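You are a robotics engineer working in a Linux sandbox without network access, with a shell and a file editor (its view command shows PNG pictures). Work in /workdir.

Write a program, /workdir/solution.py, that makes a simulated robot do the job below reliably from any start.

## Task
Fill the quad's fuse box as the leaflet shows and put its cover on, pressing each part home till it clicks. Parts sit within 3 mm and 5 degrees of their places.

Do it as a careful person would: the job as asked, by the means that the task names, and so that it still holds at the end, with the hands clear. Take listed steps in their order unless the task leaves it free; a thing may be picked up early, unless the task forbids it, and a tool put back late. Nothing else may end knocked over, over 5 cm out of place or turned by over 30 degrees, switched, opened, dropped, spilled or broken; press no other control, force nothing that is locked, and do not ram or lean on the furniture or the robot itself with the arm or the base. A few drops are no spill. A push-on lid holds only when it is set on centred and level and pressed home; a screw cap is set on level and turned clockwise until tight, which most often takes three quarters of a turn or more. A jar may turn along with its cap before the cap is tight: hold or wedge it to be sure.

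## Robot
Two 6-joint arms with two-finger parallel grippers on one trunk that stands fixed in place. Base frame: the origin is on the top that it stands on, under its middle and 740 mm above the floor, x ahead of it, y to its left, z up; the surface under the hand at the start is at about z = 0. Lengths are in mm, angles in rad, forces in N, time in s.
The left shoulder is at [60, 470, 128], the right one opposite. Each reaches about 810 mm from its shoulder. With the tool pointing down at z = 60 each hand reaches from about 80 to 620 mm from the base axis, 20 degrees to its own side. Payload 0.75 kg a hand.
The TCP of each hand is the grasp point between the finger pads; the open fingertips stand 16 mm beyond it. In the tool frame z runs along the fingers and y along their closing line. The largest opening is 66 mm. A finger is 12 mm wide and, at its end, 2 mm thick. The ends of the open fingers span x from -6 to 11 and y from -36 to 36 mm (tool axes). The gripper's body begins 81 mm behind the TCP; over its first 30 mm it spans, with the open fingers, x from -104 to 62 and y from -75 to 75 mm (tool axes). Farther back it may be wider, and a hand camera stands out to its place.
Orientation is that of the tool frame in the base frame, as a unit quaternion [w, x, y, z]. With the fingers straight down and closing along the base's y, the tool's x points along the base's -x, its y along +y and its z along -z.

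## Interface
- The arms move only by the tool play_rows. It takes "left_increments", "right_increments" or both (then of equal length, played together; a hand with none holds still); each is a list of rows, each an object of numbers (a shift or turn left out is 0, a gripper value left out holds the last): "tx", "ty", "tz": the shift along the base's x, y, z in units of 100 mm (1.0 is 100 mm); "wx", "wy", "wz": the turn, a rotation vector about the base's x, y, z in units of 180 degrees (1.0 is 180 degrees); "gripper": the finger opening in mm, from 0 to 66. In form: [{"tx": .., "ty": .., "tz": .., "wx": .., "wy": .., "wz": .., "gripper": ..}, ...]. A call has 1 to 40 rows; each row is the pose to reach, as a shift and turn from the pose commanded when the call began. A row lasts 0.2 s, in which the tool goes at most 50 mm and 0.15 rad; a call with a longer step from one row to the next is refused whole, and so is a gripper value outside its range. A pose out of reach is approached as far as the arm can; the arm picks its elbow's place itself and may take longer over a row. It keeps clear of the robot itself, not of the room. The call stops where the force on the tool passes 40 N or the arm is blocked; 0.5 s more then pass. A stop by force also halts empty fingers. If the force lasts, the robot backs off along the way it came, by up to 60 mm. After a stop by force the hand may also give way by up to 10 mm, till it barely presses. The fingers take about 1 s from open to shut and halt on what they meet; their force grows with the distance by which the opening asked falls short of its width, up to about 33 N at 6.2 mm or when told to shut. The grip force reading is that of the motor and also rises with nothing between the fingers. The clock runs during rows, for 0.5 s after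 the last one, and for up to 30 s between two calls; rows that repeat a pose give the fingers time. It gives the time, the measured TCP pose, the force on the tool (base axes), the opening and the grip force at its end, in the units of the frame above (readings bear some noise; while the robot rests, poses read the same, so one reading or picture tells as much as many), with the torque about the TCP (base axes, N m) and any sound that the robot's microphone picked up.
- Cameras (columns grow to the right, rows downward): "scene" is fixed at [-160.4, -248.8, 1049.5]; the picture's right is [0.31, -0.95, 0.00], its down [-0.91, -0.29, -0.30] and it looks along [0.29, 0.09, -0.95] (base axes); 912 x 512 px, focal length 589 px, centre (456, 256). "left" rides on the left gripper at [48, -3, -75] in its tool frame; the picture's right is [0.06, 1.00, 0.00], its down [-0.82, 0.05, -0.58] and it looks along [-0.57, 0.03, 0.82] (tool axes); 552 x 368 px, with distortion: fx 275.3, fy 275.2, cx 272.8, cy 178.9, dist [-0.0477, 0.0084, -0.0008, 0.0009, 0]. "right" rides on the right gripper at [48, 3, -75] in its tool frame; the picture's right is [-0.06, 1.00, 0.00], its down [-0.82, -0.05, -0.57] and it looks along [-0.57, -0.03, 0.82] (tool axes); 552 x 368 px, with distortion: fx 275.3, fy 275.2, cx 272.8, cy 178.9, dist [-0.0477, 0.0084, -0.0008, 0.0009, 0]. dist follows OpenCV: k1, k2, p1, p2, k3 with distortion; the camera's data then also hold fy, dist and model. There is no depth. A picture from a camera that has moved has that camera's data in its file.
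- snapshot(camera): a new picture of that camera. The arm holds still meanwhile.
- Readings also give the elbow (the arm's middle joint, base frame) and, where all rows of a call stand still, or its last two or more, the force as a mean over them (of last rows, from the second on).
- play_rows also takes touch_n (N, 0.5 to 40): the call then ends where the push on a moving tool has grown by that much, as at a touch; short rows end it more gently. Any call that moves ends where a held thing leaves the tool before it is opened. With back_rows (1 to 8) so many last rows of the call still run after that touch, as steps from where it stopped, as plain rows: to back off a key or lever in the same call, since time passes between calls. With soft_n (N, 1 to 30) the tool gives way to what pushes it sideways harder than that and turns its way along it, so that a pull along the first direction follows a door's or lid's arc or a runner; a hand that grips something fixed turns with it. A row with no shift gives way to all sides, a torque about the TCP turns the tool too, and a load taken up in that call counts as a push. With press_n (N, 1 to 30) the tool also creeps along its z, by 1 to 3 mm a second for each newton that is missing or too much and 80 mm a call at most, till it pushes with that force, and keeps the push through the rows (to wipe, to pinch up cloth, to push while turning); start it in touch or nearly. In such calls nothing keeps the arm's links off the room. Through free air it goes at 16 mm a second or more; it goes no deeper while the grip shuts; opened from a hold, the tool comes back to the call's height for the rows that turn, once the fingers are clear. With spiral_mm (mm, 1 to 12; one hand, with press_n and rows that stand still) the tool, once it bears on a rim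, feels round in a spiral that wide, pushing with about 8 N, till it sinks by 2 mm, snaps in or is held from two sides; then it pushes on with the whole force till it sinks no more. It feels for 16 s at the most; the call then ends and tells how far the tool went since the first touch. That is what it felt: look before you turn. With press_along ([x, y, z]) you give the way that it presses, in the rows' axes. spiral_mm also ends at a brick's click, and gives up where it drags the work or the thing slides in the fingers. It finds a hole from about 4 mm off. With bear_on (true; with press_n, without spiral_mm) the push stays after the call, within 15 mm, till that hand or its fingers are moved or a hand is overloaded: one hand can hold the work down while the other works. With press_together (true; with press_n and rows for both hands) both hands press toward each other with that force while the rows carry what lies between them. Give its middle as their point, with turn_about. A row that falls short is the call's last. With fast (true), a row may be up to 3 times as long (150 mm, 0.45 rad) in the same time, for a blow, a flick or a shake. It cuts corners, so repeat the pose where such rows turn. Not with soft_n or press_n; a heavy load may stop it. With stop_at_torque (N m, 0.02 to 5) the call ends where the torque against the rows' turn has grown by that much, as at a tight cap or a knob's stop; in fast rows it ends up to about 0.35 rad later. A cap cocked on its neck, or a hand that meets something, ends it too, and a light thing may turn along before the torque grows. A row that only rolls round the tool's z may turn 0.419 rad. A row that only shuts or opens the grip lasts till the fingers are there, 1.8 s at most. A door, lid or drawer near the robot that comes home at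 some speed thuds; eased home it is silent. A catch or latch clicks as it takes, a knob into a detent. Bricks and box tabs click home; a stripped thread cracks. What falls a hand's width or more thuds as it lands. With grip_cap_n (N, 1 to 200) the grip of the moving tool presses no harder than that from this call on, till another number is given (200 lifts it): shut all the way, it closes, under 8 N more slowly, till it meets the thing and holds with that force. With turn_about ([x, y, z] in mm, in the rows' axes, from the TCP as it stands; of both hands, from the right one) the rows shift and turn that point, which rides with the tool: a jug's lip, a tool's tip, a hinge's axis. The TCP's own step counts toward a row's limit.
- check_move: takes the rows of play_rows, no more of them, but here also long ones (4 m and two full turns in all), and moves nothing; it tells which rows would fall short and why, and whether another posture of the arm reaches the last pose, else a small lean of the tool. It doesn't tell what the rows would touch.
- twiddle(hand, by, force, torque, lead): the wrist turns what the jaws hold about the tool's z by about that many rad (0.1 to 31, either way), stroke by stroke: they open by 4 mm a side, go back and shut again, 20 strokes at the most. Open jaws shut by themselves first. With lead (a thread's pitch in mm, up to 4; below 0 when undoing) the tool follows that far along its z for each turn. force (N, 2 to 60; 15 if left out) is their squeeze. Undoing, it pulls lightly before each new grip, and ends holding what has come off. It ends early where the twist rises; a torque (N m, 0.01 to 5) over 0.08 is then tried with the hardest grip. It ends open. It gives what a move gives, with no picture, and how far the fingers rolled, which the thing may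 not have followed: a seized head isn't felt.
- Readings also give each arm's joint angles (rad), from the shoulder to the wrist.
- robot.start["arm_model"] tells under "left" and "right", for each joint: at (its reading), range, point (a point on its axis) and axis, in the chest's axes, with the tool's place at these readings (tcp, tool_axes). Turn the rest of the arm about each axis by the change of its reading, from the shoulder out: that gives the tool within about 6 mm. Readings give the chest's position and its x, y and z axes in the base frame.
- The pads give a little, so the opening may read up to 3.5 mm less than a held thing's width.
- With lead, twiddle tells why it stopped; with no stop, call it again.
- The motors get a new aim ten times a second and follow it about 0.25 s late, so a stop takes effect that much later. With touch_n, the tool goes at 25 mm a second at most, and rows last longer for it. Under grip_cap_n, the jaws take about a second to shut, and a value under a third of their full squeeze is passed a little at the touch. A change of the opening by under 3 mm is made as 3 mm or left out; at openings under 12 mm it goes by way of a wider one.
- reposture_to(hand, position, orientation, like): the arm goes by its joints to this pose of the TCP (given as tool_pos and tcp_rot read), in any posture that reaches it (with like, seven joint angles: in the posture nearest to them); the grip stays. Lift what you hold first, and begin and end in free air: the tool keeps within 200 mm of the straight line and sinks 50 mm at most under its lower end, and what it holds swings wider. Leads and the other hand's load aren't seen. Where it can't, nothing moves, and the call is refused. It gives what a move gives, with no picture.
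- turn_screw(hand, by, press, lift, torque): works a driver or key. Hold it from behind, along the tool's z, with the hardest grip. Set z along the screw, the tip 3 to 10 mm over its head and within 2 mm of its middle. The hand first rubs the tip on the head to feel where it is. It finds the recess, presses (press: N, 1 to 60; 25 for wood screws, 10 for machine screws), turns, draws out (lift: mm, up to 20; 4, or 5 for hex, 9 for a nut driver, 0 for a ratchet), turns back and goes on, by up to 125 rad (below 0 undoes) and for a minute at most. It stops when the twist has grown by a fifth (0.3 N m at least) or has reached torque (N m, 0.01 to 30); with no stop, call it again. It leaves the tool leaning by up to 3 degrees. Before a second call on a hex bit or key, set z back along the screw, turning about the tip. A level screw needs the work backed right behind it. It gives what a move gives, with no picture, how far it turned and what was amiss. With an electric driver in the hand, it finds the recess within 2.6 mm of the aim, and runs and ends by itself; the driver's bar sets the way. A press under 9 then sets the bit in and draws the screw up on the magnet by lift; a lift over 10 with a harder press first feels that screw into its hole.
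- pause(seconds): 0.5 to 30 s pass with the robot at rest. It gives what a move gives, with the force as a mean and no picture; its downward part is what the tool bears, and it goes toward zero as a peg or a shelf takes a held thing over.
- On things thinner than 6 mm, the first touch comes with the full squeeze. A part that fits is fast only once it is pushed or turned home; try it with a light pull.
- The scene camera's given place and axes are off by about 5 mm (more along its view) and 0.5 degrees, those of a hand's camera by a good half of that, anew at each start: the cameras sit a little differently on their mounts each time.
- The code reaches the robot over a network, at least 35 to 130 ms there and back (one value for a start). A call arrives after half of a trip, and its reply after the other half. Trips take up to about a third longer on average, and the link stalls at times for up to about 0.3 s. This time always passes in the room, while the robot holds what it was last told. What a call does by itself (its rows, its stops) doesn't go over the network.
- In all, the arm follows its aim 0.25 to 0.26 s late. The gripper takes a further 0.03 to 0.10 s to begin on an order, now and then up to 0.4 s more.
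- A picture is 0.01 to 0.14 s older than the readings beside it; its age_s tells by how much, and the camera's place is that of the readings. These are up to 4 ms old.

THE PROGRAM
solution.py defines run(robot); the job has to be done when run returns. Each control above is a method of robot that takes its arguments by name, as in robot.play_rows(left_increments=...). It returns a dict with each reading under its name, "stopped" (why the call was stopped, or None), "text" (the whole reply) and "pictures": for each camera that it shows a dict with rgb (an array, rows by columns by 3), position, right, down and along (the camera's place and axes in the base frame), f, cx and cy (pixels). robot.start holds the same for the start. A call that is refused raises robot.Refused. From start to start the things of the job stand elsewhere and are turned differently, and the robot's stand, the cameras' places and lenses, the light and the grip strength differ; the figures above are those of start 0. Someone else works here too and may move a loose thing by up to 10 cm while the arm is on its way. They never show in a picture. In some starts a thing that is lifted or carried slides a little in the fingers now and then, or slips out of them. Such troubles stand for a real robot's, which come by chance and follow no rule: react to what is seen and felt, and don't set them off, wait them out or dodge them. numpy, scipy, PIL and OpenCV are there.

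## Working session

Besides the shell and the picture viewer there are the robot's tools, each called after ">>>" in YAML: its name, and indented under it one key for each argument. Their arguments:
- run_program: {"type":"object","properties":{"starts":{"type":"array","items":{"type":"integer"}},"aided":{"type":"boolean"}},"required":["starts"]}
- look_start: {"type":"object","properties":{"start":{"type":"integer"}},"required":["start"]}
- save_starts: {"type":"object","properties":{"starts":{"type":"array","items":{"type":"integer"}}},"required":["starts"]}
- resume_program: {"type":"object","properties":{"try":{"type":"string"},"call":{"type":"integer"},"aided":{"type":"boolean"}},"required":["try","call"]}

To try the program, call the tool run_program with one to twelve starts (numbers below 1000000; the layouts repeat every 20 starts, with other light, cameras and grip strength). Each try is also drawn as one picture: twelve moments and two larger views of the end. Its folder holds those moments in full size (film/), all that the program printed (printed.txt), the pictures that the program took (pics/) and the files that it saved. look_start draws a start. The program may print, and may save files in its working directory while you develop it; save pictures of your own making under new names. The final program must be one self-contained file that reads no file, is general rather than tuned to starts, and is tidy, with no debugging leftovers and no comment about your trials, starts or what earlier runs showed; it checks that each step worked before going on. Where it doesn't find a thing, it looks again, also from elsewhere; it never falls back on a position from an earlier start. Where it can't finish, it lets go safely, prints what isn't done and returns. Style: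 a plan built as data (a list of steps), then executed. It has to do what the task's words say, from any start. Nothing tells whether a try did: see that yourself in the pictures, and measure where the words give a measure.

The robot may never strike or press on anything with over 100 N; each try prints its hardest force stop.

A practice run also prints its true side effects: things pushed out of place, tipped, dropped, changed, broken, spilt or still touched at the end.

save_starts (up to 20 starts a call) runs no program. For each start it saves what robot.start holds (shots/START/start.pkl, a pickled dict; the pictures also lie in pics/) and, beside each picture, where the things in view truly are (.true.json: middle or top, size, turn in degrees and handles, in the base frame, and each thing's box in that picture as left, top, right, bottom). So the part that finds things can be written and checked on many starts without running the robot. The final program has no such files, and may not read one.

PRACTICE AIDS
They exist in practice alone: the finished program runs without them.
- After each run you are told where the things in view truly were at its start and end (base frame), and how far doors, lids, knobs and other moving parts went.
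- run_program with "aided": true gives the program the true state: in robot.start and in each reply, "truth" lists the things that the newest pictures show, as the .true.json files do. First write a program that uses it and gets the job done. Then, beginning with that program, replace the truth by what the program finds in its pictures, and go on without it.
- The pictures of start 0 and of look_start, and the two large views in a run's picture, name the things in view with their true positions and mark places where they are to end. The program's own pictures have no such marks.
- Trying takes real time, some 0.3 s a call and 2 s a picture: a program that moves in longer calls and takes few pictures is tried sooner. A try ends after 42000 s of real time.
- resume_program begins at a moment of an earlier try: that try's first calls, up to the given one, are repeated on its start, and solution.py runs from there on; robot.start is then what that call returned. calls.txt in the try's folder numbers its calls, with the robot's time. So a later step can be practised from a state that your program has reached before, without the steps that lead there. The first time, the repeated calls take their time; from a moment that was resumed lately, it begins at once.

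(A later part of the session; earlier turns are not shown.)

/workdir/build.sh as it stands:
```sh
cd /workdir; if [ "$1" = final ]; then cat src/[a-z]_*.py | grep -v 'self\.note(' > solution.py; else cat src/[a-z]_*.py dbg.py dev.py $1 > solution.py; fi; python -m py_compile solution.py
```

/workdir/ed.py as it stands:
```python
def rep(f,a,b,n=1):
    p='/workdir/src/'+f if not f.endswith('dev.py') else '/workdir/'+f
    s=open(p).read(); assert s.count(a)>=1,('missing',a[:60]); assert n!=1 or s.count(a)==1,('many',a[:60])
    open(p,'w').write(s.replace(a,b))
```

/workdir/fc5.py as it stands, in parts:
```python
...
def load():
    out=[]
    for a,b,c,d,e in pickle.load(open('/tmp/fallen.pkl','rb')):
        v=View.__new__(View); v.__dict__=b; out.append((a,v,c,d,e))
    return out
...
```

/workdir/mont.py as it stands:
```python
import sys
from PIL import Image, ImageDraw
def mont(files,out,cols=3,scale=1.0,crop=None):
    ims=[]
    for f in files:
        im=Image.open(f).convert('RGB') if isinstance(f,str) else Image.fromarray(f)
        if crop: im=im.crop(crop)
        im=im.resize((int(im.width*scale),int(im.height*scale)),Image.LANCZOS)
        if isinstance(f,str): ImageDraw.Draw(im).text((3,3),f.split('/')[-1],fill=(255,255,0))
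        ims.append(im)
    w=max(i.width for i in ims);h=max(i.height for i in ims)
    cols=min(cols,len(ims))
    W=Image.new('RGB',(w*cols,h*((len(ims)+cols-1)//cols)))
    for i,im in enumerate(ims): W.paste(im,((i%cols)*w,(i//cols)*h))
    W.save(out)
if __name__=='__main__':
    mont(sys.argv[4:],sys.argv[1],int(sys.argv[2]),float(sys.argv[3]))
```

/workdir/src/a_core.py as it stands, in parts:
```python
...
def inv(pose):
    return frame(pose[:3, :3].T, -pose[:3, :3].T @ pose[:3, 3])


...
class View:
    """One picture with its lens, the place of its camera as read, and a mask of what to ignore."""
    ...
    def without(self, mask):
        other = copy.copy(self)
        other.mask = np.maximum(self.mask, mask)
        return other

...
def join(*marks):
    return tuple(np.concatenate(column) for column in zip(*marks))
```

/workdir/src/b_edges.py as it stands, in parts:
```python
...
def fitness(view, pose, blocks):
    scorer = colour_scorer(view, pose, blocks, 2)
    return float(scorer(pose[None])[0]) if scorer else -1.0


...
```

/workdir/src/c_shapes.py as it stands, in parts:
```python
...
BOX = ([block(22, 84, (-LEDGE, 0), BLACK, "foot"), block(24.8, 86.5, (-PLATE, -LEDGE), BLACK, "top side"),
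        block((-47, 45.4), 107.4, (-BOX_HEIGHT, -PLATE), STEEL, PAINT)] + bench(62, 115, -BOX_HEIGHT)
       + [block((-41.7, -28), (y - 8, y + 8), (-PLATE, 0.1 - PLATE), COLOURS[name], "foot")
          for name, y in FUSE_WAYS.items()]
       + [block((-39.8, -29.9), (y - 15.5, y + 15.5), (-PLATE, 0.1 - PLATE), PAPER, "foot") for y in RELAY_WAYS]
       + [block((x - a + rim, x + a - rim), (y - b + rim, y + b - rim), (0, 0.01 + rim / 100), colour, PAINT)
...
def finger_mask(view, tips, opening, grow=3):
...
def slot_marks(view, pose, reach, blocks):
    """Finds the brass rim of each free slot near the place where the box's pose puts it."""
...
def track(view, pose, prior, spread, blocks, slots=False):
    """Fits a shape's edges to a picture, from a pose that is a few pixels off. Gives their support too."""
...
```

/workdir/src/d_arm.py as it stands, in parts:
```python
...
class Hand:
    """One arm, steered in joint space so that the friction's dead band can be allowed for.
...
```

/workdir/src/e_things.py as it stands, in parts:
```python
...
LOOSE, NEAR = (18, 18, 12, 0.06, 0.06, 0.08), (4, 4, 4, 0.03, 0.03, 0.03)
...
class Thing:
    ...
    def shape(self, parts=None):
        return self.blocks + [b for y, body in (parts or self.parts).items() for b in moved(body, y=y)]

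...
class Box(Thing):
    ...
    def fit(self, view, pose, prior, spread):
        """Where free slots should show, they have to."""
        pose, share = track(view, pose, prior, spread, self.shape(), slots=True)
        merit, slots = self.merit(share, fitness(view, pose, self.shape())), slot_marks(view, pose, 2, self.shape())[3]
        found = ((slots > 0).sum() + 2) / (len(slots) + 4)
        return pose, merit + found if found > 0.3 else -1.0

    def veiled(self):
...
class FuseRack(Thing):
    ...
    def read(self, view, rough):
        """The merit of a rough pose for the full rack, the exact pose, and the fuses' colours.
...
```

>>> run_program:
  starts: [1190,1191,1193,1196,1197,1199]
  aided: true

```text
start 1190: the program ran to its end; ended at 346 s after 109 calls; force stops 0; side effects: none; picture: runs/075_start1190/film.png
truly, at the start (base frame, mm): yellow maxi fuse middle [128.0, 100.0, 23.0], turned -90.0 degrees; green maxi fuse middle [128.0, 220.0, 23.0], turned -90.0 degrees; orange maxi fuse middle [128.0, 60.0, 23.0], turned -90.0 degrees; red maxi fuse middle [128.0, 140.0, 23.0], turned -90.0 degrees; blue maxi fuse middle [128.0, 260.0, 23.0], turned -90.0 degrees; cube relay middle [103.0, -281.0, 26.0], turned -90.0 degrees; cube relay middle [103.0, -339.0, 26.0], turned -90.0 degrees; clear fuse cover middle [187.0, -325.0, 23.0], turned -76.0 degrees; fuse box leaflet middle [375.0, -326.0, 133.0], turned -86.0 degrees; white maxi fuse middle [128.0, 180.0, 23.0], turned -90.0 degrees; flashlight middle [438.0, 485.0, 22.0], turned -35.0 degrees
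truly, at the end (base frame, mm): yellow maxi fuse middle [128.0, 100.0, 23.0], turned -90.0 degrees; green maxi fuse middle [128.0, 220.0, 23.0], turned -90.0 degrees; orange maxi fuse middle [128.0, 60.0, 23.0], turned -90.0 degrees; red maxi fuse middle [128.0, 140.0, 23.0], turned -90.0 degrees; blue maxi fuse middle [128.0, 260.0, 23.0], turned -90.0 degrees; cube relay middle [103.0, -281.0, 26.0], turned -90.0 degrees; cube relay middle [103.0, -339.0, 26.0], turned -90.0 degrees; clear fuse cover middle [187.0, -325.0, 23.0], turned -76.0 degrees; fuse box leaflet middle [375.0, -326.0, 133.0], turned -86.0 degrees; flashlight middle [438.0, 485.0, 22.0], turned -35.0 degrees; white maxi fuse middle [128.0, 180.0, 23.0], turned -90.0 degrees
12 FAULT the fuse box isn't where it was seen
23 FAULT the fuse box isn't where it was seen
37 FAULT the fuse box isn't where it was seen
48 FAULT the fuse box isn't where it was seen
59 FAULT the fuse box isn't where it was seen
71 FAULT the fuse box isn't where it was seen
82 FAULT the fuse box isn't where it was seen
93 FAULT the fuse box isn't where it was seen
105 FAULT the fuse box isn't where it was seen
Stopped: the fuse box isn't where it was seen. Not done: fit the winch relay, drop, fit the lamps relay
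MB 233 cpu 160

start 1191: the program ran to its end; ended at 778 s after 428 calls; force stops 0; side effects: none; picture: runs/075_start1191/film.png
truly, at the start (base frame, mm): yellow maxi fuse middle [278.0, 50.0, 23.0], turned -90.0 degrees; green maxi fuse middle [278.0, 170.0, 23.0], turned -90.0 degrees; orange maxi fuse middle [278.0, 10.0, 23.0], turned -90.0 degrees; red maxi fuse middle [278.0, 90.0, 23.0], turned -90.0 degrees; blue maxi fuse middle [278.0, 210.0, 23.0], turned -90.0 degrees; cube relay middle [253.0, -331.0, 26.0], turned -90.0 degrees; cube relay middle [253.0, -389.0, 26.0], turned -90.0 degrees; clear fuse cover middle [335.0, -393.0, 23.0], turned -84.0 degrees; white maxi fuse middle [278.0, 130.0, 23.0], turned -90.0 degrees; fuse box leaflet middle [559.0, -379.0, 133.0], turned -106.0 degrees
truly, at the end (base frame, mm): yellow maxi fuse middle [278.0, 50.0, 23.0], turned -90.0 degrees; green maxi fuse middle [278.0, 170.0, 23.0], turned -90.0 degrees; orange maxi fuse middle [278.0, 10.0, 23.0], turned -90.0 degrees; red maxi fuse middle [278.0, 90.0, 23.0], turned -90.0 degrees; blue maxi fuse middle [278.0, 210.0, 23.0], turned -90.0 degrees; cube relay middle [278.0, -179.0, 41.0], turned -90.0 degrees; cube relay middle [278.0, -213.0, 40.0], turned -90.0 degrees; clear fuse cover middle [335.0, -393.0, 23.0], turned -84.0 degrees; fuse box leaflet middle [559.0, -379.0, 133.0], turned -106.0 degrees; white maxi fuse middle [278.0, 130.0, 23.0], turned -90.0 degrees
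drop 6 [([278.0, -179.0, 41.0], 1, -90.0), ([240.0, -336.0, 33.0], 90, 17.0)]
361 FAULT the dropped relay doesn't stay on its pins
The fuse box is filled and covered.
MB 232 cpu 236

start 1193: the program ran to its end; ended at 425 s after 264 calls; force stops 0; side effects: none; picture: runs/075_start1193/film.png
truly, at the start (base frame, mm): yellow maxi fuse middle [128.0, 100.0, 23.0], turned -90.0 degrees; green maxi fuse middle [128.0, 220.0, 23.0], turned -90.0 degrees; orange maxi fuse middle [128.0, 60.0, 23.0], turned -90.0 degrees; red maxi fuse middle [128.0, 140.0, 23.0], turned -90.0 degrees; blue maxi fuse middle [128.0, 260.0, 23.0], turned -90.0 degrees; cube relay middle [103.0, -281.0, 26.0], turned -90.0 degrees; cube relay middle [103.0, -339.0, 26.0], turned -90.0 degrees; clear fuse cover middle [200.0, -328.0, 23.0], turned -98.0 degrees; fuse box leaflet middle [378.0, -307.0, 133.0], turned -81.0 degrees; white maxi fuse middle [128.0, 180.0, 23.0], turned -90.0 degrees; flashlight middle [438.0, 485.0, 22.0], turned -35.0 degrees
truly, at the end (base frame, mm): yellow maxi fuse middle [128.0, 100.0, 23.0], turned -90.0 degrees; green maxi fuse middle [128.0, 220.0, 23.0], turned -90.0 degrees; orange maxi fuse middle [128.0, 60.0, 23.0], turned -90.0 degrees; red maxi fuse middle [128.0, 140.0, 23.0], turned -90.0 degrees; blue maxi fuse middle [128.0, 260.0, 23.0], turned -90.0 degrees; cube relay middle [128.0, -128.0, 41.0], turned -90.0 degrees; cube relay middle [128.0, -163.0, 41.0], turned -90.0 degrees; clear fuse cover middle [200.0, -328.0, 23.0], turned -98.0 degrees; fuse box leaflet middle [378.0, -307.0, 133.0], turned -81.0 degrees; flashlight middle [438.0, 485.0, 22.0], turned -35.0 degrees; white maxi fuse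 middle [128.0, 180.0, 23.0], turned -90.0 degrees
drop 1 [([128.0, -128.0, 41.0], 3, -90.0), ([-24.0, -249.0, 14.0], 90, -71.0)]
The fuse box is filled and covered.
MB 231 cpu 143

start 1196: the program ran to its end; ended at 302 s after 170 calls; force stops 0; side effects: none; picture: runs/075_start1196/film.png
truly, at the start (base frame, mm): yellow maxi fuse middle [278.0, 50.0, 23.0], turned -90.0 degrees; green maxi fuse middle [278.0, 170.0, 23.0], turned -90.0 degrees; orange maxi fuse middle [278.0, 10.0, 23.0], turned -90.0 degrees; red maxi fuse middle [278.0, 90.0, 23.0], turned -90.0 degrees; blue maxi fuse middle [278.0, 210.0, 23.0], turned -90.0 degrees; cube relay middle [253.0, -331.0, 26.0], turned -90.0 degrees; cube relay middle [253.0, -389.0, 26.0], turned -90.0 degrees; clear fuse cover middle [318.0, -385.0, 23.0], turned -93.0 degrees; white maxi fuse middle [278.0, 130.0, 23.0], turned -90.0 degrees; fuse box leaflet middle [515.0, -390.0, 133.0], turned -85.0 degrees
truly, at the end (base frame, mm): yellow maxi fuse middle [278.0, 50.0, 23.0], turned -90.0 degrees; green maxi fuse middle [278.0, 170.0, 23.0], turned -90.0 degrees; orange maxi fuse middle [278.0, 10.0, 23.0], turned -90.0 degrees; red maxi fuse middle [278.0, 90.0, 23.0], turned -90.0 degrees; blue maxi fuse middle [278.0, 210.0, 23.0], turned -90.0 degrees; cube relay middle [278.0, -179.0, 41.0], turned -89.0 degrees; cube relay middle [278.0, -213.0, 40.0], turned -90.0 degrees; clear fuse cover middle [322.0, -385.0, 23.0], turned -95.0 degrees; fuse box leaflet middle [515.0, -390.0, 133.0], turned -85.0 degrees; white maxi fuse middle [278.0, 130.0, 23.0], turned -90.0 degrees
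drop 5 [([278.0, -179.0, 41.0], 0, -89.0), ([269.0, -289.0, 18.0], 0, -89.0)]
The fuse box is filled and covered.
MB 232 cpu 117

start 1197: the program ran to its end; ended at 854 s after 520 calls; force stops 0; side effects: none; picture: runs/075_start1197/film.png
truly, at the start (base frame, mm): yellow maxi fuse middle [128.0, 100.0, 23.0], turned -90.0 degrees; green maxi fuse middle [128.0, 220.0, 23.0], turned -90.0 degrees; orange maxi fuse middle [128.0, 60.0, 23.0], turned -90.0 degrees; red maxi fuse middle [128.0, 140.0, 23.0], turned -90.0 degrees; blue maxi fuse middle [128.0, 260.0, 23.0], turned -90.0 degrees; cube relay middle [103.0, -281.0, 26.0], turned -90.0 degrees; cube relay middle [103.0, -339.0, 26.0], turned -90.0 degrees; clear fuse cover middle [210.0, -322.0, 23.0], turned -101.0 degrees; fuse box leaflet middle [396.0, -373.0, 133.0], turned -94.0 degrees; white maxi fuse middle [128.0, 180.0, 23.0], turned -90.0 degrees; flashlight middle [438.0, 485.0, 22.0], turned -35.0 degrees
truly, at the end (base frame, mm): yellow maxi fuse middle [128.0, 100.0, 23.0], turned -90.0 degrees; green maxi fuse middle [128.0, 220.0, 23.0], turned -90.0 degrees; orange maxi fuse middle [128.0, 60.0, 23.0], turned -90.0 degrees; red maxi fuse middle [128.0, 140.0, 23.0], turned -90.0 degrees; blue maxi fuse middle [128.0, 260.0, 23.0], turned -90.0 degrees; cube relay middle [128.0, -129.0, 40.0], turned -90.0 degrees; cube relay middle [128.0, -163.0, 40.0], turned -90.0 degrees; clear fuse cover middle [213.0, -323.0, 23.0], turned -103.0 degrees; fuse box leaflet middle [406.0, -376.0, 133.0], turned -97.0 degrees; flashlight middle [438.0, 485.0, 22.0], turned -35.0 degrees; white maxi fuse middle [128.0, 180.0, 23.0], turned -90.0 degrees
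92 FAULT the hand doesn't get there
drop 7 [([128.0, -129.0, 40.0], 1, -90.0), ([162.0, -233.0, 14.0], 90, -96.0)]
325 FAULT the dropped relay has been moved
The fuse box is filled and covered.
MB 231 cpu 263

start 1199: the program ran to its end; ended at 451 s after 261 calls; force stops 0; side effects: none; picture: runs/075_start1199/film.png
truly, at the start (base frame, mm): yellow maxi fuse middle [128.0, 100.0, 23.0], turned -90.0 degrees; green maxi fuse middle [128.0, 220.0, 23.0], turned -90.0 degrees; orange maxi fuse middle [128.0, 60.0, 23.0], turned -90.0 degrees; red maxi fuse middle [128.0, 140.0, 23.0], turned -90.0 degrees; blue maxi fuse middle [128.0, 260.0, 23.0], turned -90.0 degrees; cube relay middle [103.0, -281.0, 26.0], turned -90.0 degrees; cube relay middle [103.0, -339.0, 26.0], turned -90.0 degrees; clear fuse cover middle [194.0, -374.0, 23.0], turned -85.0 degrees; fuse box leaflet middle [381.0, -296.0, 133.0], turned -99.0 degrees; white maxi fuse middle [128.0, 180.0, 23.0], turned -90.0 degrees; flashlight middle [438.0, 485.0, 22.0], turned -35.0 degrees
truly, at the end (base frame, mm): yellow maxi fuse middle [128.0, 100.0, 23.0], turned -90.0 degrees; green maxi fuse middle [128.0, 220.0, 23.0], turned -90.0 degrees; orange maxi fuse middle [128.0, 60.0, 23.0], turned -90.0 degrees; red maxi fuse middle [128.0, 140.0, 23.0], turned -90.0 degrees; blue maxi fuse middle [128.0, 260.0, 23.0], turned -90.0 degrees; cube relay middle [128.0, -129.0, 40.0], turned -90.0 degrees; cube relay middle [128.0, -163.0, 41.0], turned -90.0 degrees; clear fuse cover middle [195.0, -377.0, 23.0], turned -85.0 degrees; fuse box leaflet middle [381.0, -296.0, 133.0], turned -99.0 degrees; flashlight middle [438.0, 485.0, 22.0], turned -35.0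 degrees; white maxi fuse middle [128.0, 180.0, 23.0], turned -90.0 degrees
drop 6 [([128.0, -129.0, 40.0], 1, -90.0), ([155.0, -252.0, 14.0], 90, 3.0)]
The fuse box is filled and covered.
MB 231 cpu 150
```

```bash
cd /workdir && cp final_037.py solution.py; head -30 runs/075_start1190/notes.txt | cut -c1-170; cd runs/075_start1190; ls | head -20; ls pics | head; python ../../mont.py /tmp/m.png 2 0.8 d012_see.jpg d023_see.jpg
```

```text
3 survey fuse box None None [(0.58, 353, -498)]
5 survey fuse box left (220, 250, 15) [(0.85, 178, -100), (0.58, 181, -99)]
5 survey relay rack None None [(0.77, 107, -320)]
5 survey relay rack left (220, 250, 15) []
8 survey relay rack right (220, 250, 15) [(0.79, 101, -323)]
12 see fuse box m -0.42 w 18 sl 10/17 [-51.3 11.3 2.4 -0.5 -0.3 -1.5]
12 fault the fuse box isn't where it was seen
16 survey fuse box None None [(0.57, 354, -496)]
18 survey fuse box left (220, 50, 0) [(0.83, 156, -109), (0.57, 160, -114), (0.56, 493, -501)]
23 see fuse box m -0.05 w 18 sl 18/18 [-29.8 4.6 1.2 -0.4 0.3 -1.9]
23 fault the fuse box isn't where it was seen
27 survey fuse box None None []
29 survey fuse box left (220, 50, 0) [(0.79, 157, -109), (0.58, 160, -111)]
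32 survey fuse box right (220, 250, 15) [(0.58, 331, -333), (0.65, 121, -116)]
37 see fuse box m -0.05 w 18 sl 18/18 [-29.9 4.1 1.8 -0.3 0.5 -1.9]
37 fault the fuse box isn't where it was seen
41 survey fuse box None None []
43 survey fuse box left (220, 50, 0) [(0.85, 155, -110), (0.56, 484, -514)]
48 see fuse box m -0.05 w 18 sl 18/18 [-28.8 5.5 0.3 -0.4 0.1 -1.9]
48 fault the fuse box isn't where it was seen
52 survey fuse box None None []
54 survey fuse box left (220, 50, 0) [(0.81, 155, -110), (0.58, 161, -110)]
59 see fuse box m -0.05 w 18 sl 18/18 [-29. 4.9 1.9 -0.5 0.3 -1.7]
59 fault the fuse box isn't where it was seen
63 survey fuse box None None []
65 survey fuse box left (220, 50, 0) [(0.84, 156, -110), (0.58, 159, -111)]
71 see fuse box m -0.05 w 18 sl 18/18 [-29.1 5.5 1.7 -0.4 0.5 -1.8]
71 fault the fuse box isn't where it was seen
75 survey fuse box None None []
77 survey fuse box left (220, 50, 0) [(0.83, 156, -109), (0.56, 159, -111)]
calls.txt
d012_see.jpg
d023_see.jpg
d037_see.jpg
d048_see.jpg
d059_see.jpg
d071_see.jpg
d082_see.jpg
d093_see.jpg
d105_see.jpg
film
film.png
log.pkl
notes.pkl
notes.txt
pics
printed.txt
solution.py
000_left.json
000_left.png
000_right.json
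000_right.png
000_scene.json
000_scene.png
005_scene.json
005_scene.png
008_left.json
008_left.png
```

View /tmp/m.png

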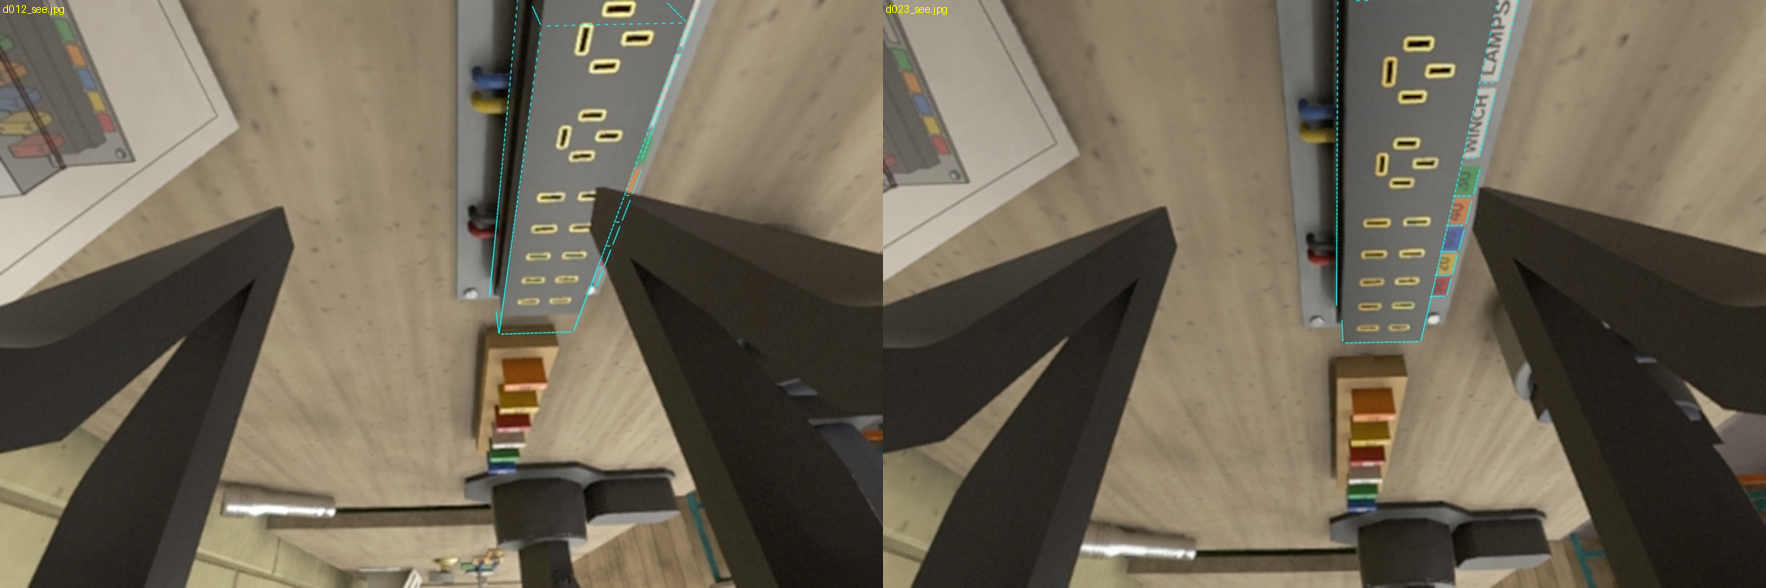

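```bash
cd /workdir && cat > fb1.py <<'EOF'
import glob,sys
src=''.join(open(f).read() for f in sorted(glob.glob('src/[a-z]_*.py')))+open('dbg.py').read()
exec(src)
for d in sys.argv[1:]:
    start,log=pickle.load(open(f'runs/{d}/log.pkl','rb')); N=pickle.load(open(f'runs/{d}/notes.pkl','rb'))
    class R: pass
    R.start=start; hands={s:Hand(R,s) for s in('left','right')}
    for n in [n for n in N if n[1]=='see' and n[2]=='fuse box'][:4]:
        name,k,r=log[n[0]-1]; v=View(r['pictures'][k['camera']]); v=v.without(finger_mask(v,hands[k['camera']].seen_tips,66))
        pose=inv(v.pose)@n[3]; p,share=track(v,pose,pose,LOOSE,BOX,slots=True)
        print(d,n[0],round(n[5],2),'share',round(share,2),'like',round(fitness(v,p,BOX),2))
EOF
python fb1.py 075_start1190 075_start1193; sed -n 176,232p src/b_edges.py; sed -n 260,272p src/b_edges.py
```

```text
075_start1190 12 -0.42 share 0.75 like 0.3
075_start1190 23 -0.05 share 0.98 like 0.41
075_start1190 37 -0.05 share 0.98 like 0.48
075_start1190 48 -0.05 share 0.97 like 0.45
075_start1193 7 2.58 share 0.96 like 0.67
075_start1193 25 2.56 share 0.57 like 0.17
075_start1193 27 2.55 share 0.63 like 0.22
075_start1193 29 2.47 share 0.59 like 0.12
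    """Blurs the values where they have weight; the blurred weight is the last channel."""
    both = cv2.GaussianBlur(np.dstack([values * weight[..., None], weight]).astype(np.float32), (0, 0), sigma)
    both[..., :-1] /= both[..., -1:] + 1e-4
    return both


def skin(eye, blocks, blur):
    """Points all over a shape as seen from the eye, and the blurred tones that they should show."""
    low, high = bounds(blocks)
    corners = np.array(list(itertools.product(*zip(low, high))))
    corners[:, 2] = np.minimum(corners[:, 2], eye[2] - 30)
    spread = (eye + (corners - eye) * (eye[2] / (eye[2] - corners[:, 2:])))[:, :2]
    step = max(blur / 3, 0.8)
    xs, ys = (np.arange(max(a, c - 40), min(b, d + 40), step)
              for a, b, c, d in zip(spread.min(0), spread.max(0), low, high))
    if eye[2] < 10 or min(len(xs), len(ys)) < 2:
        return np.zeros((2, 0, 3))
    grid = np.stack(np.meshgrid(xs, ys, [0.0], indexing="ij"), -1)[:, :, 0]
    rays = grid.reshape(-1, 3) - eye
    depth, which, axis = join(*[cast(eye, some, blocks) for some in np.array_split(rays, 1 + len(rays) // 1000)])
    colours = np.array([b.colour or (np.nan,) * 3 for b in blocks], float)[which]
    known = np.isfinite(depth) & np.isfinite(colours[:, 0])
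    shown = np.nan_to_num(tones(np.where(axis[:, None] == 2, colours, 0.68 * np.maximum(colours - (15, 22, 32), 0))))
    wanted = blurred(shown.reshape(grid.shape), known.reshape(grid.shape[:2]) * 1.0, blur / step).reshape(-1, 4)
    keep = known & (wanted[:, 3] > 0.7)
    return eye + depth[keep, None] * rays[keep], wanted[keep, :3]


def likeness(view, image, poses, points, wanted):
    """For each pose, from -1 to 1, how like the wanted tones the picture is. Hidden points count against it."""
    scores = []
    if view.wood is not None:
        wanted = beside(wanted, tones(WOOD))
    lens = np.array([(view.focal[0], 0, view.centre[0]), (0, view.focal[1], view.centre[1]), (0, 0, 1)])
    points = np.c_[points, np.ones(len(points))].astype(np.float32).T
    for part in np.array_split((lens @ poses[:, :3]).astype(np.float32), 1 + len(poses) // 2000):
        rays = part @ points
        depth = np.maximum(rays[:, 2], 1e-3)
        values = cv2.remap(image, rays[:, 0] / depth, rays[:, 1] / depth, cv2.INTER_LINEAR)
        weight = values[..., 3]
        total = weight.sum(1) + 1e-3
        seen = values[..., :3] * weight[..., None]
        a, b = np.einsum("nmc->nc", seen), weight @ wanted
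        both = np.einsum("nmc,mc->n", seen, wanted) - (a * b).sum(1) / total
        power = (np.einsum("nmc,nmc->n", seen, values[..., :3]) + weight @ (wanted ** 2).sum(1)
                 - (a * a + b * b - (view.wood is not None) * (a - b) ** 2).sum(1) / total)
        scores.append(2 * both / (power + (len(wanted) - total) * wanted.var(0).sum() * 0.5))
    return np.concatenate(scores)


def plain(view, sigma):
    """The picture's tones without the lens's distortion, blurred."""
    grid = np.stack(np.meshgrid(np.arange(view.width), np.arange(view.height)), -1)
    pixels = view.pixels(np.dstack([(grid - view.centre) / view.focal, np.ones(grid.shape[:2])]))
    free = sample(1 - view.mask, pixels, cv2.BORDER_CONSTANT)
    shown = tones(view.rgb) if view.wood is None else beside(tones(view.rgb), view.wood)
    out = blurred(sample(shown, pixels), free, sigma)

def colour_scorer(view, pose, blocks, blur):
    """A function that scores poses near this one by a shape's colours, if enough of it is in view."""
    points, wanted = skin(inv(pose)[:3, 3], blocks, blur)
    pixels = view.project(pose, points)
    keep = np.flatnonzero(view.inside(pixels) & (sample(view.mask, pixels) < 0.5))
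    if len(keep) < 60:
        return None
    keep = np.random.default_rng(0).permutation(keep)[:900]
    image = plain(view, blur * view.focal[0] / max(np.median(place(pose, points[keep])[:, 2]), 40))
    return lambda poses: likeness(view, image, poses, points[keep], wanted[keep])
```

```bash
cd /workdir && cat > /tmp/e.py <<'EOF'
from ed import rep
rep('e_things.py','''        """Where free slots should show, they have to."""
        pose, share = track(view, pose, prior, spread, self.shape(), slots=True)
        merit, slots = self.merit(share, fitness(view, pose, self.shape())), slot_marks(view, pose, 2, self.shape())[3]
        found = ((slots > 0).sum() + 2) / (len(slots) + 4)
        return pose, merit + found if found > 0.3 else -1.0
''','''        """Where free slots should show, they have to; if they do, they make up for a top that is pale with sheen."""
        pose, share = track(view, pose, prior, spread, self.shape(), slots=True)
        slots = slot_marks(view, pose, 2, self.shape())[3]
        found = ((slots > 0).sum() + 2) / (len(slots) + 4)
        merit = self.merit(share, fitness(view, pose, self.shape()) + max(0, found - 0.6))
        return pose, merit + found if found > 0.3 else -1.0
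''')
EOF
PYTHONPATH=. python /tmp/e.py && sh build.sh
```

```text
(no output)
```

>>> run_program:
  starts: [1190,1200,1201,1202,1203,1204,1205,1206,1207,1208]

```text
start 1190: the program ran to its end; ended at 756 s after 475 calls; force stops 0; side effects: none; picture: runs/076_start1190/film.png
truly, at the start (base frame, mm): yellow maxi fuse middle [128.0, 100.0, 23.0], turned -90.0 degrees; green maxi fuse middle [128.0, 220.0, 23.0], turned -90.0 degrees; orange maxi fuse middle [128.0, 60.0, 23.0], turned -90.0 degrees; red maxi fuse middle [128.0, 140.0, 23.0], turned -90.0 degrees; blue maxi fuse middle [128.0, 260.0, 23.0], turned -90.0 degrees; cube relay middle [103.0, -281.0, 26.0], turned -90.0 degrees; cube relay middle [103.0, -339.0, 26.0], turned -90.0 degrees; clear fuse cover middle [187.0, -325.0, 23.0], turned -76.0 degrees; fuse box leaflet middle [375.0, -326.0, 133.0], turned -86.0 degrees; white maxi fuse middle [128.0, 180.0, 23.0], turned -90.0 degrees; flashlight middle [438.0, 485.0, 22.0], turned -35.0 degrees
truly, at the end (base frame, mm): yellow maxi fuse middle [128.0, -47.0, 38.0], turned -90.0 degrees; green maxi fuse middle [128.0, -101.0, 38.0], turned -90.0 degrees; orange maxi fuse middle [128.0, -83.0, 38.0], turned -90.0 degrees; red maxi fuse middle [129.0, -29.0, 38.0], turned -90.0 degrees; blue maxi fuse middle [129.0, -65.0, 38.0], turned -90.0 degrees; cube relay middle [128.0, -129.0, 40.0], turned -90.0 degrees; cube relay middle [128.0, -163.0, 41.0], turned -89.0 degrees; clear fuse cover middle [128.0, -100.0, 40.0], turned -90.0 degrees; fuse box leaflet middle [375.0, -326.0, 133.0], turned -86.0 degrees; flashlight middle [438.0, 485.0, 22.0], turned -35.0 degrees; white maxi fuse middle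 [128.0, 180.0, 23.0], turned -90.0 degrees
The fuse box is filled and covered.
MB 230 cpu 268

start 1200: the program ran to its end; ended at 911 s after 508 calls; force stops 0; side effects: none; picture: runs/076_start1200/film.png
truly, at the start (base frame, mm): yellow maxi fuse middle [128.0, 100.0, 23.0], turned -90.0 degrees; green maxi fuse middle [128.0, 220.0, 23.0], turned -90.0 degrees; orange maxi fuse middle [128.0, 60.0, 23.0], turned -90.0 degrees; red maxi fuse middle [128.0, 140.0, 23.0], turned -90.0 degrees; blue maxi fuse middle [128.0, 260.0, 23.0], turned -90.0 degrees; cube relay middle [103.0, -281.0, 26.0], turned -90.0 degrees; cube relay middle [103.0, -339.0, 26.0], turned -90.0 degrees; clear fuse cover middle [194.0, -312.0, 23.0], turned -105.0 degrees; fuse box leaflet middle [396.0, -359.0, 133.0], turned -79.0 degrees; white maxi fuse middle [128.0, 180.0, 23.0], turned -90.0 degrees; flashlight middle [438.0, 485.0, 22.0], turned -35.0 degrees
truly, at the end (base frame, mm): yellow maxi fuse middle [127.0, -47.0, 38.0], turned -90.0 degrees; green maxi fuse middle [127.0, -101.0, 38.0], turned -90.0 degrees; orange maxi fuse middle [127.0, -83.0, 38.0], turned -90.0 degrees; red maxi fuse middle [127.0, -29.0, 38.0], turned -90.0 degrees; blue maxi fuse middle [128.0, 256.0, 23.0], turned -90.0 degrees; cube relay middle [103.0, -281.0, 26.0], turned -90.0 degrees; cube relay middle [103.0, -339.0, 26.0], turned -90.0 degrees; clear fuse cover middle [194.0, -312.0, 23.0], turned -105.0 degrees; fuse box leaflet middle [396.0, -359.0, 133.0], turned -79.0 degrees; flashlight middle [438.0, 485.0, 22.0], turned -35.0 degrees; white maxi fuse middle [128.0, 180.0, 23.0], turned -90.0 degrees
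298 FAULT it doesn't click
304 FAULT it isn't held as it has to be
353 FAULT it doesn't show clearly in the fingers
395 FAULT it doesn't show clearly in the fingers
401 FAULT it doesn't show clearly in the fingers
407 FAULT it doesn't show clearly in the fingers
454 FAULT the fingers didn't close on it
474 FAULT it doesn't show clearly in the fingers
480 FAULT it doesn't show clearly in the fingers
Stopped: it doesn't show clearly in the fingers. Not done: fit the blue fuse, fit the winch relay, fit the lamps relay, find the cover, fit the cover
MB 230 cpu 318

start 1201: the program ran to its end; ended at 769 s after 478 calls; force stops 0; side effects: none; picture: runs/076_start1201/film.png
truly, at the start (base frame, mm): yellow maxi fuse middle [128.0, 100.0, 23.0], turned -90.0 degrees; green maxi fuse middle [128.0, 220.0, 23.0], turned -90.0 degrees; orange maxi fuse middle [128.0, 60.0, 23.0], turned -90.0 degrees; red maxi fuse middle [128.0, 140.0, 23.0], turned -90.0 degrees; blue maxi fuse middle [128.0, 260.0, 23.0], turned -90.0 degrees; cube relay middle [103.0, -281.0, 26.0], turned -90.0 degrees; cube relay middle [103.0, -339.0, 26.0], turned -90.0 degrees; clear fuse cover middle [215.0, -375.0, 23.0], turned -84.0 degrees; fuse box leaflet middle [383.0, -355.0, 133.0], turned -84.0 degrees; white maxi fuse middle [128.0, 180.0, 23.0], turned -90.0 degrees; flashlight middle [438.0, 485.0, 22.0], turned -35.0 degrees
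truly, at the end (base frame, mm): yellow maxi fuse middle [128.0, -47.0, 38.0], turned -90.0 degrees; green maxi fuse middle [129.0, -101.0, 38.0], turned -90.0 degrees; orange maxi fuse middle [128.0, -83.0, 38.0], turned -90.0 degrees; red maxi fuse middle [128.0, -29.0, 38.0], turned -90.0 degrees; blue maxi fuse middle [128.0, -65.0, 38.0], turned -90.0 degrees; cube relay middle [128.0, -129.0, 41.0], turned -90.0 degrees; cube relay middle [128.0, -163.0, 41.0], turned -90.0 degrees; clear fuse cover middle [128.0, -100.0, 40.0], turned -90.0 degrees; fuse box leaflet middle [383.0, -355.0, 133.0], turned -84.0 degrees; flashlight middle [438.0, 485.0, 22.0], turned -35.0 degrees; white maxi fuse middle [128.0, 180.0, 23.0], turned -90.0 degrees
The fuse box is filled and covered.
MB 231 cpu 279

start 1202: the program ran to its end; ended at 768 s after 472 calls; force stops 0; side effects: none; picture: runs/076_start1202/film.png
truly, at the start (base frame, mm): yellow maxi fuse middle [128.0, 100.0, 23.0], turned -90.0 degrees; green maxi fuse middle [128.0, 220.0, 23.0], turned -90.0 degrees; orange maxi fuse middle [128.0, 60.0, 23.0], turned -90.0 degrees; red maxi fuse middle [128.0, 140.0, 23.0], turned -90.0 degrees; blue maxi fuse middle [128.0, 260.0, 23.0], turned -90.0 degrees; cube relay middle [103.0, -281.0, 26.0], turned -90.0 degrees; cube relay middle [103.0, -339.0, 26.0], turned -90.0 degrees; clear fuse cover middle [212.0, -307.0, 23.0], turned -95.0 degrees; white maxi fuse middle [128.0, 180.0, 23.0], turned -90.0 degrees; fuse box leaflet middle [412.0, -336.0, 133.0], turned -76.0 degrees; flashlight middle [438.0, 485.0, 22.0], turned -35.0 degrees
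truly, at the end (base frame, mm): yellow maxi fuse middle [128.0, -47.0, 38.0], turned -90.0 degrees; green maxi fuse middle [129.0, -101.0, 38.0], turned -90.0 degrees; orange maxi fuse middle [128.0, -83.0, 38.0], turned -90.0 degrees; red maxi fuse middle [129.0, -29.0, 38.0], turned -90.0 degrees; blue maxi fuse middle [128.0, -65.0, 38.0], turned -90.0 degrees; cube relay middle [128.0, -129.0, 40.0], turned -90.0 degrees; cube relay middle [128.0, -163.0, 40.0], turned -90.0 degrees; clear fuse cover middle [128.0, -100.0, 40.0], turned -90.0 degrees; fuse box leaflet middle [412.0, -336.0, 133.0], turned -76.0 degrees; flashlight middle [438.0, 485.0, 22.0], turned -35.0 degrees; white maxi fuse middle [128.0, 180.0, 23.0], turned -90.0 degrees
The fuse box is filled and covered.
MB 230 cpu 275

start 1203: the program ran to its end; ended at 749 s after 477 calls; force stops 0; side effects: none; picture: runs/076_start1203/film.png
truly, at the start (base frame, mm): yellow maxi fuse middle [128.0, 100.0, 23.0], turned -90.0 degrees; green maxi fuse middle [128.0, 220.0, 23.0], turned -90.0 degrees; orange maxi fuse middle [128.0, 60.0, 23.0], turned -90.0 degrees; red maxi fuse middle [128.0, 140.0, 23.0], turned -90.0 degrees; blue maxi fuse middle [128.0, 260.0, 23.0], turned -90.0 degrees; cube relay middle [103.0, -281.0, 26.0], turned -90.0 degrees; cube relay middle [103.0, -339.0, 26.0], turned -90.0 degrees; clear fuse cover middle [197.0, -316.0, 23.0], turned -91.0 degrees; white maxi fuse middle [128.0, 180.0, 23.0], turned -90.0 degrees; fuse box leaflet middle [404.0, -342.0, 133.0], turned -82.0 degrees; flashlight middle [438.0, 485.0, 22.0], turned -35.0 degrees
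truly, at the end (base frame, mm): yellow maxi fuse middle [128.0, -47.0, 38.0], turned -90.0 degrees; green maxi fuse middle [128.0, -101.0, 38.0], turned -90.0 degrees; orange maxi fuse middle [128.0, -83.0, 38.0], turned -90.0 degrees; red maxi fuse middle [128.0, -29.0, 38.0], turned -90.0 degrees; blue maxi fuse middle [128.0, -65.0, 38.0], turned -90.0 degrees; cube relay middle [128.0, -129.0, 41.0], turned -90.0 degrees; cube relay middle [128.0, -163.0, 41.0], turned -90.0 degrees; clear fuse cover middle [128.0, -100.0, 40.0], turned -90.0 degrees; fuse box leaflet middle [404.0, -342.0, 133.0], turned -82.0 degrees; flashlight middle [438.0, 485.0, 22.0], turned -35.0 degrees; white maxi fuse middle [128.0, 180.0, 23.0], turned -90.0 degrees
The fuse box is filled and covered.
MB 230 cpu 280

start 1204: the program ran to its end; ended at 882 s after 524 calls; force stops 0; side effects: none; picture: runs/076_start1204/film.png
truly, at the start (base frame, mm): yellow maxi fuse middle [128.0, 100.0, 23.0], turned -90.0 degrees; green maxi fuse middle [128.0, 220.0, 23.0], turned -90.0 degrees; orange maxi fuse middle [128.0, 60.0, 23.0], turned -90.0 degrees; red maxi fuse middle [128.0, 140.0, 23.0], turned -90.0 degrees; blue maxi fuse middle [128.0, 260.0, 23.0], turned -90.0 degrees; cube relay middle [103.0, -281.0, 26.0], turned -90.0 degrees; cube relay middle [103.0, -339.0, 26.0], turned -90.0 degrees; clear fuse cover middle [210.0, -307.0, 23.0], turned -77.0 degrees; fuse box leaflet middle [423.0, -333.0, 133.0], turned -78.0 degrees; white maxi fuse middle [128.0, 180.0, 23.0], turned -90.0 degrees; flashlight middle [438.0, 485.0, 22.0], turned -35.0 degrees
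truly, at the end (base frame, mm): yellow maxi fuse middle [127.0, -47.0, 38.0], turned -90.0 degrees; green maxi fuse middle [128.0, -101.0, 38.0], turned -90.0 degrees; orange maxi fuse middle [127.0, -83.0, 38.0], turned -90.0 degrees; red maxi fuse middle [127.0, -29.0, 38.0], turned -90.0 degrees; blue maxi fuse middle [127.0, -65.0, 38.0], turned -90.0 degrees; cube relay middle [128.0, -129.0, 40.0], turned -90.0 degrees; cube relay middle [128.0, -163.0, 41.0], turned -90.0 degrees; clear fuse cover middle [128.0, -100.0, 40.0], turned -90.0 degrees; fuse box leaflet middle [423.0, -333.0, 133.0], turned -78.0 degrees; flashlight middle [438.0, 485.0, 22.0], turned -35.0 degrees; white maxi fuse middle [128.0, 180.0, 23.0], turned -90.0 degrees
166 FAULT it came out of its seat again
395 FAULT the hand doesn't get there
The fuse box is filled and covered.
MB 230 cpu 336

start 1205: the program ran to its end; ended at 753 s after 444 calls; force stops 0; side effects: none; picture: runs/076_start1205/film.png
truly, at the start (base frame, mm): yellow maxi fuse middle [228.0, 100.0, 23.0], turned -90.0 degrees; green maxi fuse middle [228.0, 220.0, 23.0], turned -90.0 degrees; orange maxi fuse middle [228.0, 60.0, 23.0], turned -90.0 degrees; red maxi fuse middle [228.0, 140.0, 23.0], turned -90.0 degrees; blue maxi fuse middle [228.0, 260.0, 23.0], turned -90.0 degrees; cube relay middle [203.0, -281.0, 26.0], turned -90.0 degrees; cube relay middle [203.0, -339.0, 26.0], turned -90.0 degrees; clear fuse cover middle [274.0, -357.0, 23.0], turned -98.0 degrees; white maxi fuse middle [228.0, 180.0, 23.0], turned -90.0 degrees; fuse box leaflet middle [502.0, -354.0, 133.0], turned -79.0 degrees; flashlight middle [538.0, 485.0, 22.0], turned -35.0 degrees
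truly, at the end (base frame, mm): yellow maxi fuse middle [228.0, -47.0, 38.0], turned -90.0 degrees; green maxi fuse middle [228.0, -101.0, 38.0], turned -90.0 degrees; orange maxi fuse middle [228.0, -83.0, 37.0], turned -90.0 degrees; red maxi fuse middle [228.0, -29.0, 38.0], turned -90.0 degrees; blue maxi fuse middle [228.0, -65.0, 38.0], turned -90.0 degrees; cube relay middle [228.0, -129.0, 40.0], turned -90.0 degrees; cube relay middle [228.0, -163.0, 41.0], turned -90.0 degrees; clear fuse cover middle [228.0, -100.0, 40.0], turned -90.0 degrees; fuse box leaflet middle [502.0, -354.0, 133.0], turned -79.0 degrees; white maxi fuse middle [228.0, 180.0, 23.0], turned -90.0 degrees
The fuse box is filled and covered.
MB 231 cpu 268

start 1206: the program ran to its end; ended at 771 s after 492 calls; force stops 0; side effects: none; picture: runs/076_start1206/film.png
truly, at the start (base frame, mm): yellow maxi fuse middle [128.0, 100.0, 23.0], turned -90.0 degrees; green maxi fuse middle [128.0, 220.0, 23.0], turned -90.0 degrees; orange maxi fuse middle [128.0, 60.0, 23.0], turned -90.0 degrees; red maxi fuse middle [128.0, 140.0, 23.0], turned -90.0 degrees; blue maxi fuse middle [128.0, 260.0, 23.0], turned -90.0 degrees; cube relay middle [103.0, -281.0, 26.0], turned -90.0 degrees; cube relay middle [103.0, -339.0, 26.0], turned -90.0 degrees; clear fuse cover middle [198.0, -269.0, 23.0], turned -105.0 degrees; fuse box leaflet middle [377.0, -332.0, 133.0], turned -87.0 degrees; white maxi fuse middle [128.0, 180.0, 23.0], turned -90.0 degrees; flashlight middle [438.0, 485.0, 22.0], turned -35.0 degrees
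truly, at the end (base frame, mm): yellow maxi fuse middle [128.0, -47.0, 38.0], turned -90.0 degrees; green maxi fuse middle [128.0, -101.0, 38.0], turned -90.0 degrees; orange maxi fuse middle [127.0, -83.0, 38.0], turned -90.0 degrees; red maxi fuse middle [128.0, -29.0, 38.0], turned -90.0 degrees; blue maxi fuse middle [127.0, -65.0, 38.0], turned -90.0 degrees; cube relay middle [128.0, -129.0, 40.0], turned -90.0 degrees; cube relay middle [128.0, -163.0, 40.0], turned -90.0 degrees; clear fuse cover middle [128.0, -100.0, 40.0], turned -90.0 degrees; fuse box leaflet middle [377.0, -332.0, 133.0], turned -87.0 degrees; flashlight middle [438.0, 485.0, 22.0], turned -35.0 degrees; white maxi fuse middle [128.0, 180.0, 23.0], turned -90.0 degrees
The fuse box is filled and covered.
MB 230 cpu 272

start 1207: the program ran to its end; ended at 736 s after 472 calls; force stops 0; side effects: none; picture: runs/076_start1207/film.png
truly, at the start (base frame, mm): yellow maxi fuse middle [128.0, 100.0, 23.0], turned -90.0 degrees; green maxi fuse middle [128.0, 220.0, 23.0], turned -90.0 degrees; orange maxi fuse middle [128.0, 60.0, 23.0], turned -90.0 degrees; red maxi fuse middle [128.0, 140.0, 23.0], turned -90.0 degrees; blue maxi fuse middle [128.0, 260.0, 23.0], turned -90.0 degrees; cube relay middle [103.0, -281.0, 26.0], turned -90.0 degrees; cube relay middle [103.0, -339.0, 26.0], turned -90.0 degrees; clear fuse cover middle [212.0, -279.0, 23.0], turned -100.0 degrees; fuse box leaflet middle [373.0, -312.0, 133.0], turned -91.0 degrees; white maxi fuse middle [128.0, 180.0, 23.0], turned -90.0 degrees; flashlight middle [438.0, 485.0, 22.0], turned -35.0 degrees
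truly, at the end (base frame, mm): yellow maxi fuse middle [129.0, -47.0, 38.0], turned -90.0 degrees; green maxi fuse middle [129.0, -101.0, 38.0], turned -90.0 degrees; orange maxi fuse middle [128.0, -83.0, 38.0], turned -90.0 degrees; red maxi fuse middle [129.0, -29.0, 38.0], turned -90.0 degrees; blue maxi fuse middle [129.0, -65.0, 38.0], turned -90.0 degrees; cube relay middle [128.0, -129.0, 40.0], turned -89.0 degrees; cube relay middle [128.0, -163.0, 41.0], turned -90.0 degrees; clear fuse cover middle [128.0, -100.0, 40.0], turned -90.0 degrees; fuse box leaflet middle [373.0, -312.0, 133.0], turned -91.0 degrees; flashlight middle [438.0, 485.0, 22.0], turned -35.0 degrees; white maxi fuse middle [128.0, 180.0, 23.0], turned -90.0 degrees
The fuse box is filled and covered.
MB 230 cpu 267

start 1208: the program ran to its end; ended at 762 s after 495 calls; force stops 0; side effects: none; picture: runs/076_start1208/film.png
truly, at the start (base frame, mm): yellow maxi fuse middle [128.0, 100.0, 23.0], turned -90.0 degrees; green maxi fuse middle [128.0, 220.0, 23.0], turned -90.0 degrees; orange maxi fuse middle [128.0, 60.0, 23.0], turned -90.0 degrees; red maxi fuse middle [128.0, 140.0, 23.0], turned -90.0 degrees; blue maxi fuse middle [128.0, 260.0, 23.0], turned -90.0 degrees; cube relay middle [103.0, -281.0, 26.0], turned -90.0 degrees; cube relay middle [103.0, -339.0, 26.0], turned -90.0 degrees; clear fuse cover middle [248.0, -317.0, 23.0], turned -104.0 degrees; fuse box leaflet middle [420.0, -343.0, 133.0], turned -91.0 degrees; white maxi fuse middle [128.0, 180.0, 23.0], turned -90.0 degrees; flashlight middle [438.0, 485.0, 22.0], turned -35.0 degrees
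truly, at the end (base frame, mm): yellow maxi fuse middle [127.0, -47.0, 38.0], turned -90.0 degrees; green maxi fuse middle [127.0, -101.0, 38.0], turned -90.0 degrees; orange maxi fuse middle [127.0, -83.0, 38.0], turned -90.0 degrees; red maxi fuse middle [127.0, -29.0, 38.0], turned -90.0 degrees; blue maxi fuse middle [127.0, -65.0, 38.0], turned -90.0 degrees; cube relay middle [128.0, -129.0, 41.0], turned -90.0 degrees; cube relay middle [128.0, -163.0, 40.0], turned -90.0 degrees; clear fuse cover middle [128.0, -100.0, 40.0], turned -90.0 degrees; fuse box leaflet middle [420.0, -343.0, 133.0], turned -91.0 degrees; flashlight middle [438.0, 485.0, 22.0], turned -35.0 degrees; white maxi fuse middle [128.0, 180.0, 23.0], turned -90.0 degrees
367 FAULT the hand doesn't get there
The fuse box is filled and covered.
MB 231 cpu 273
```

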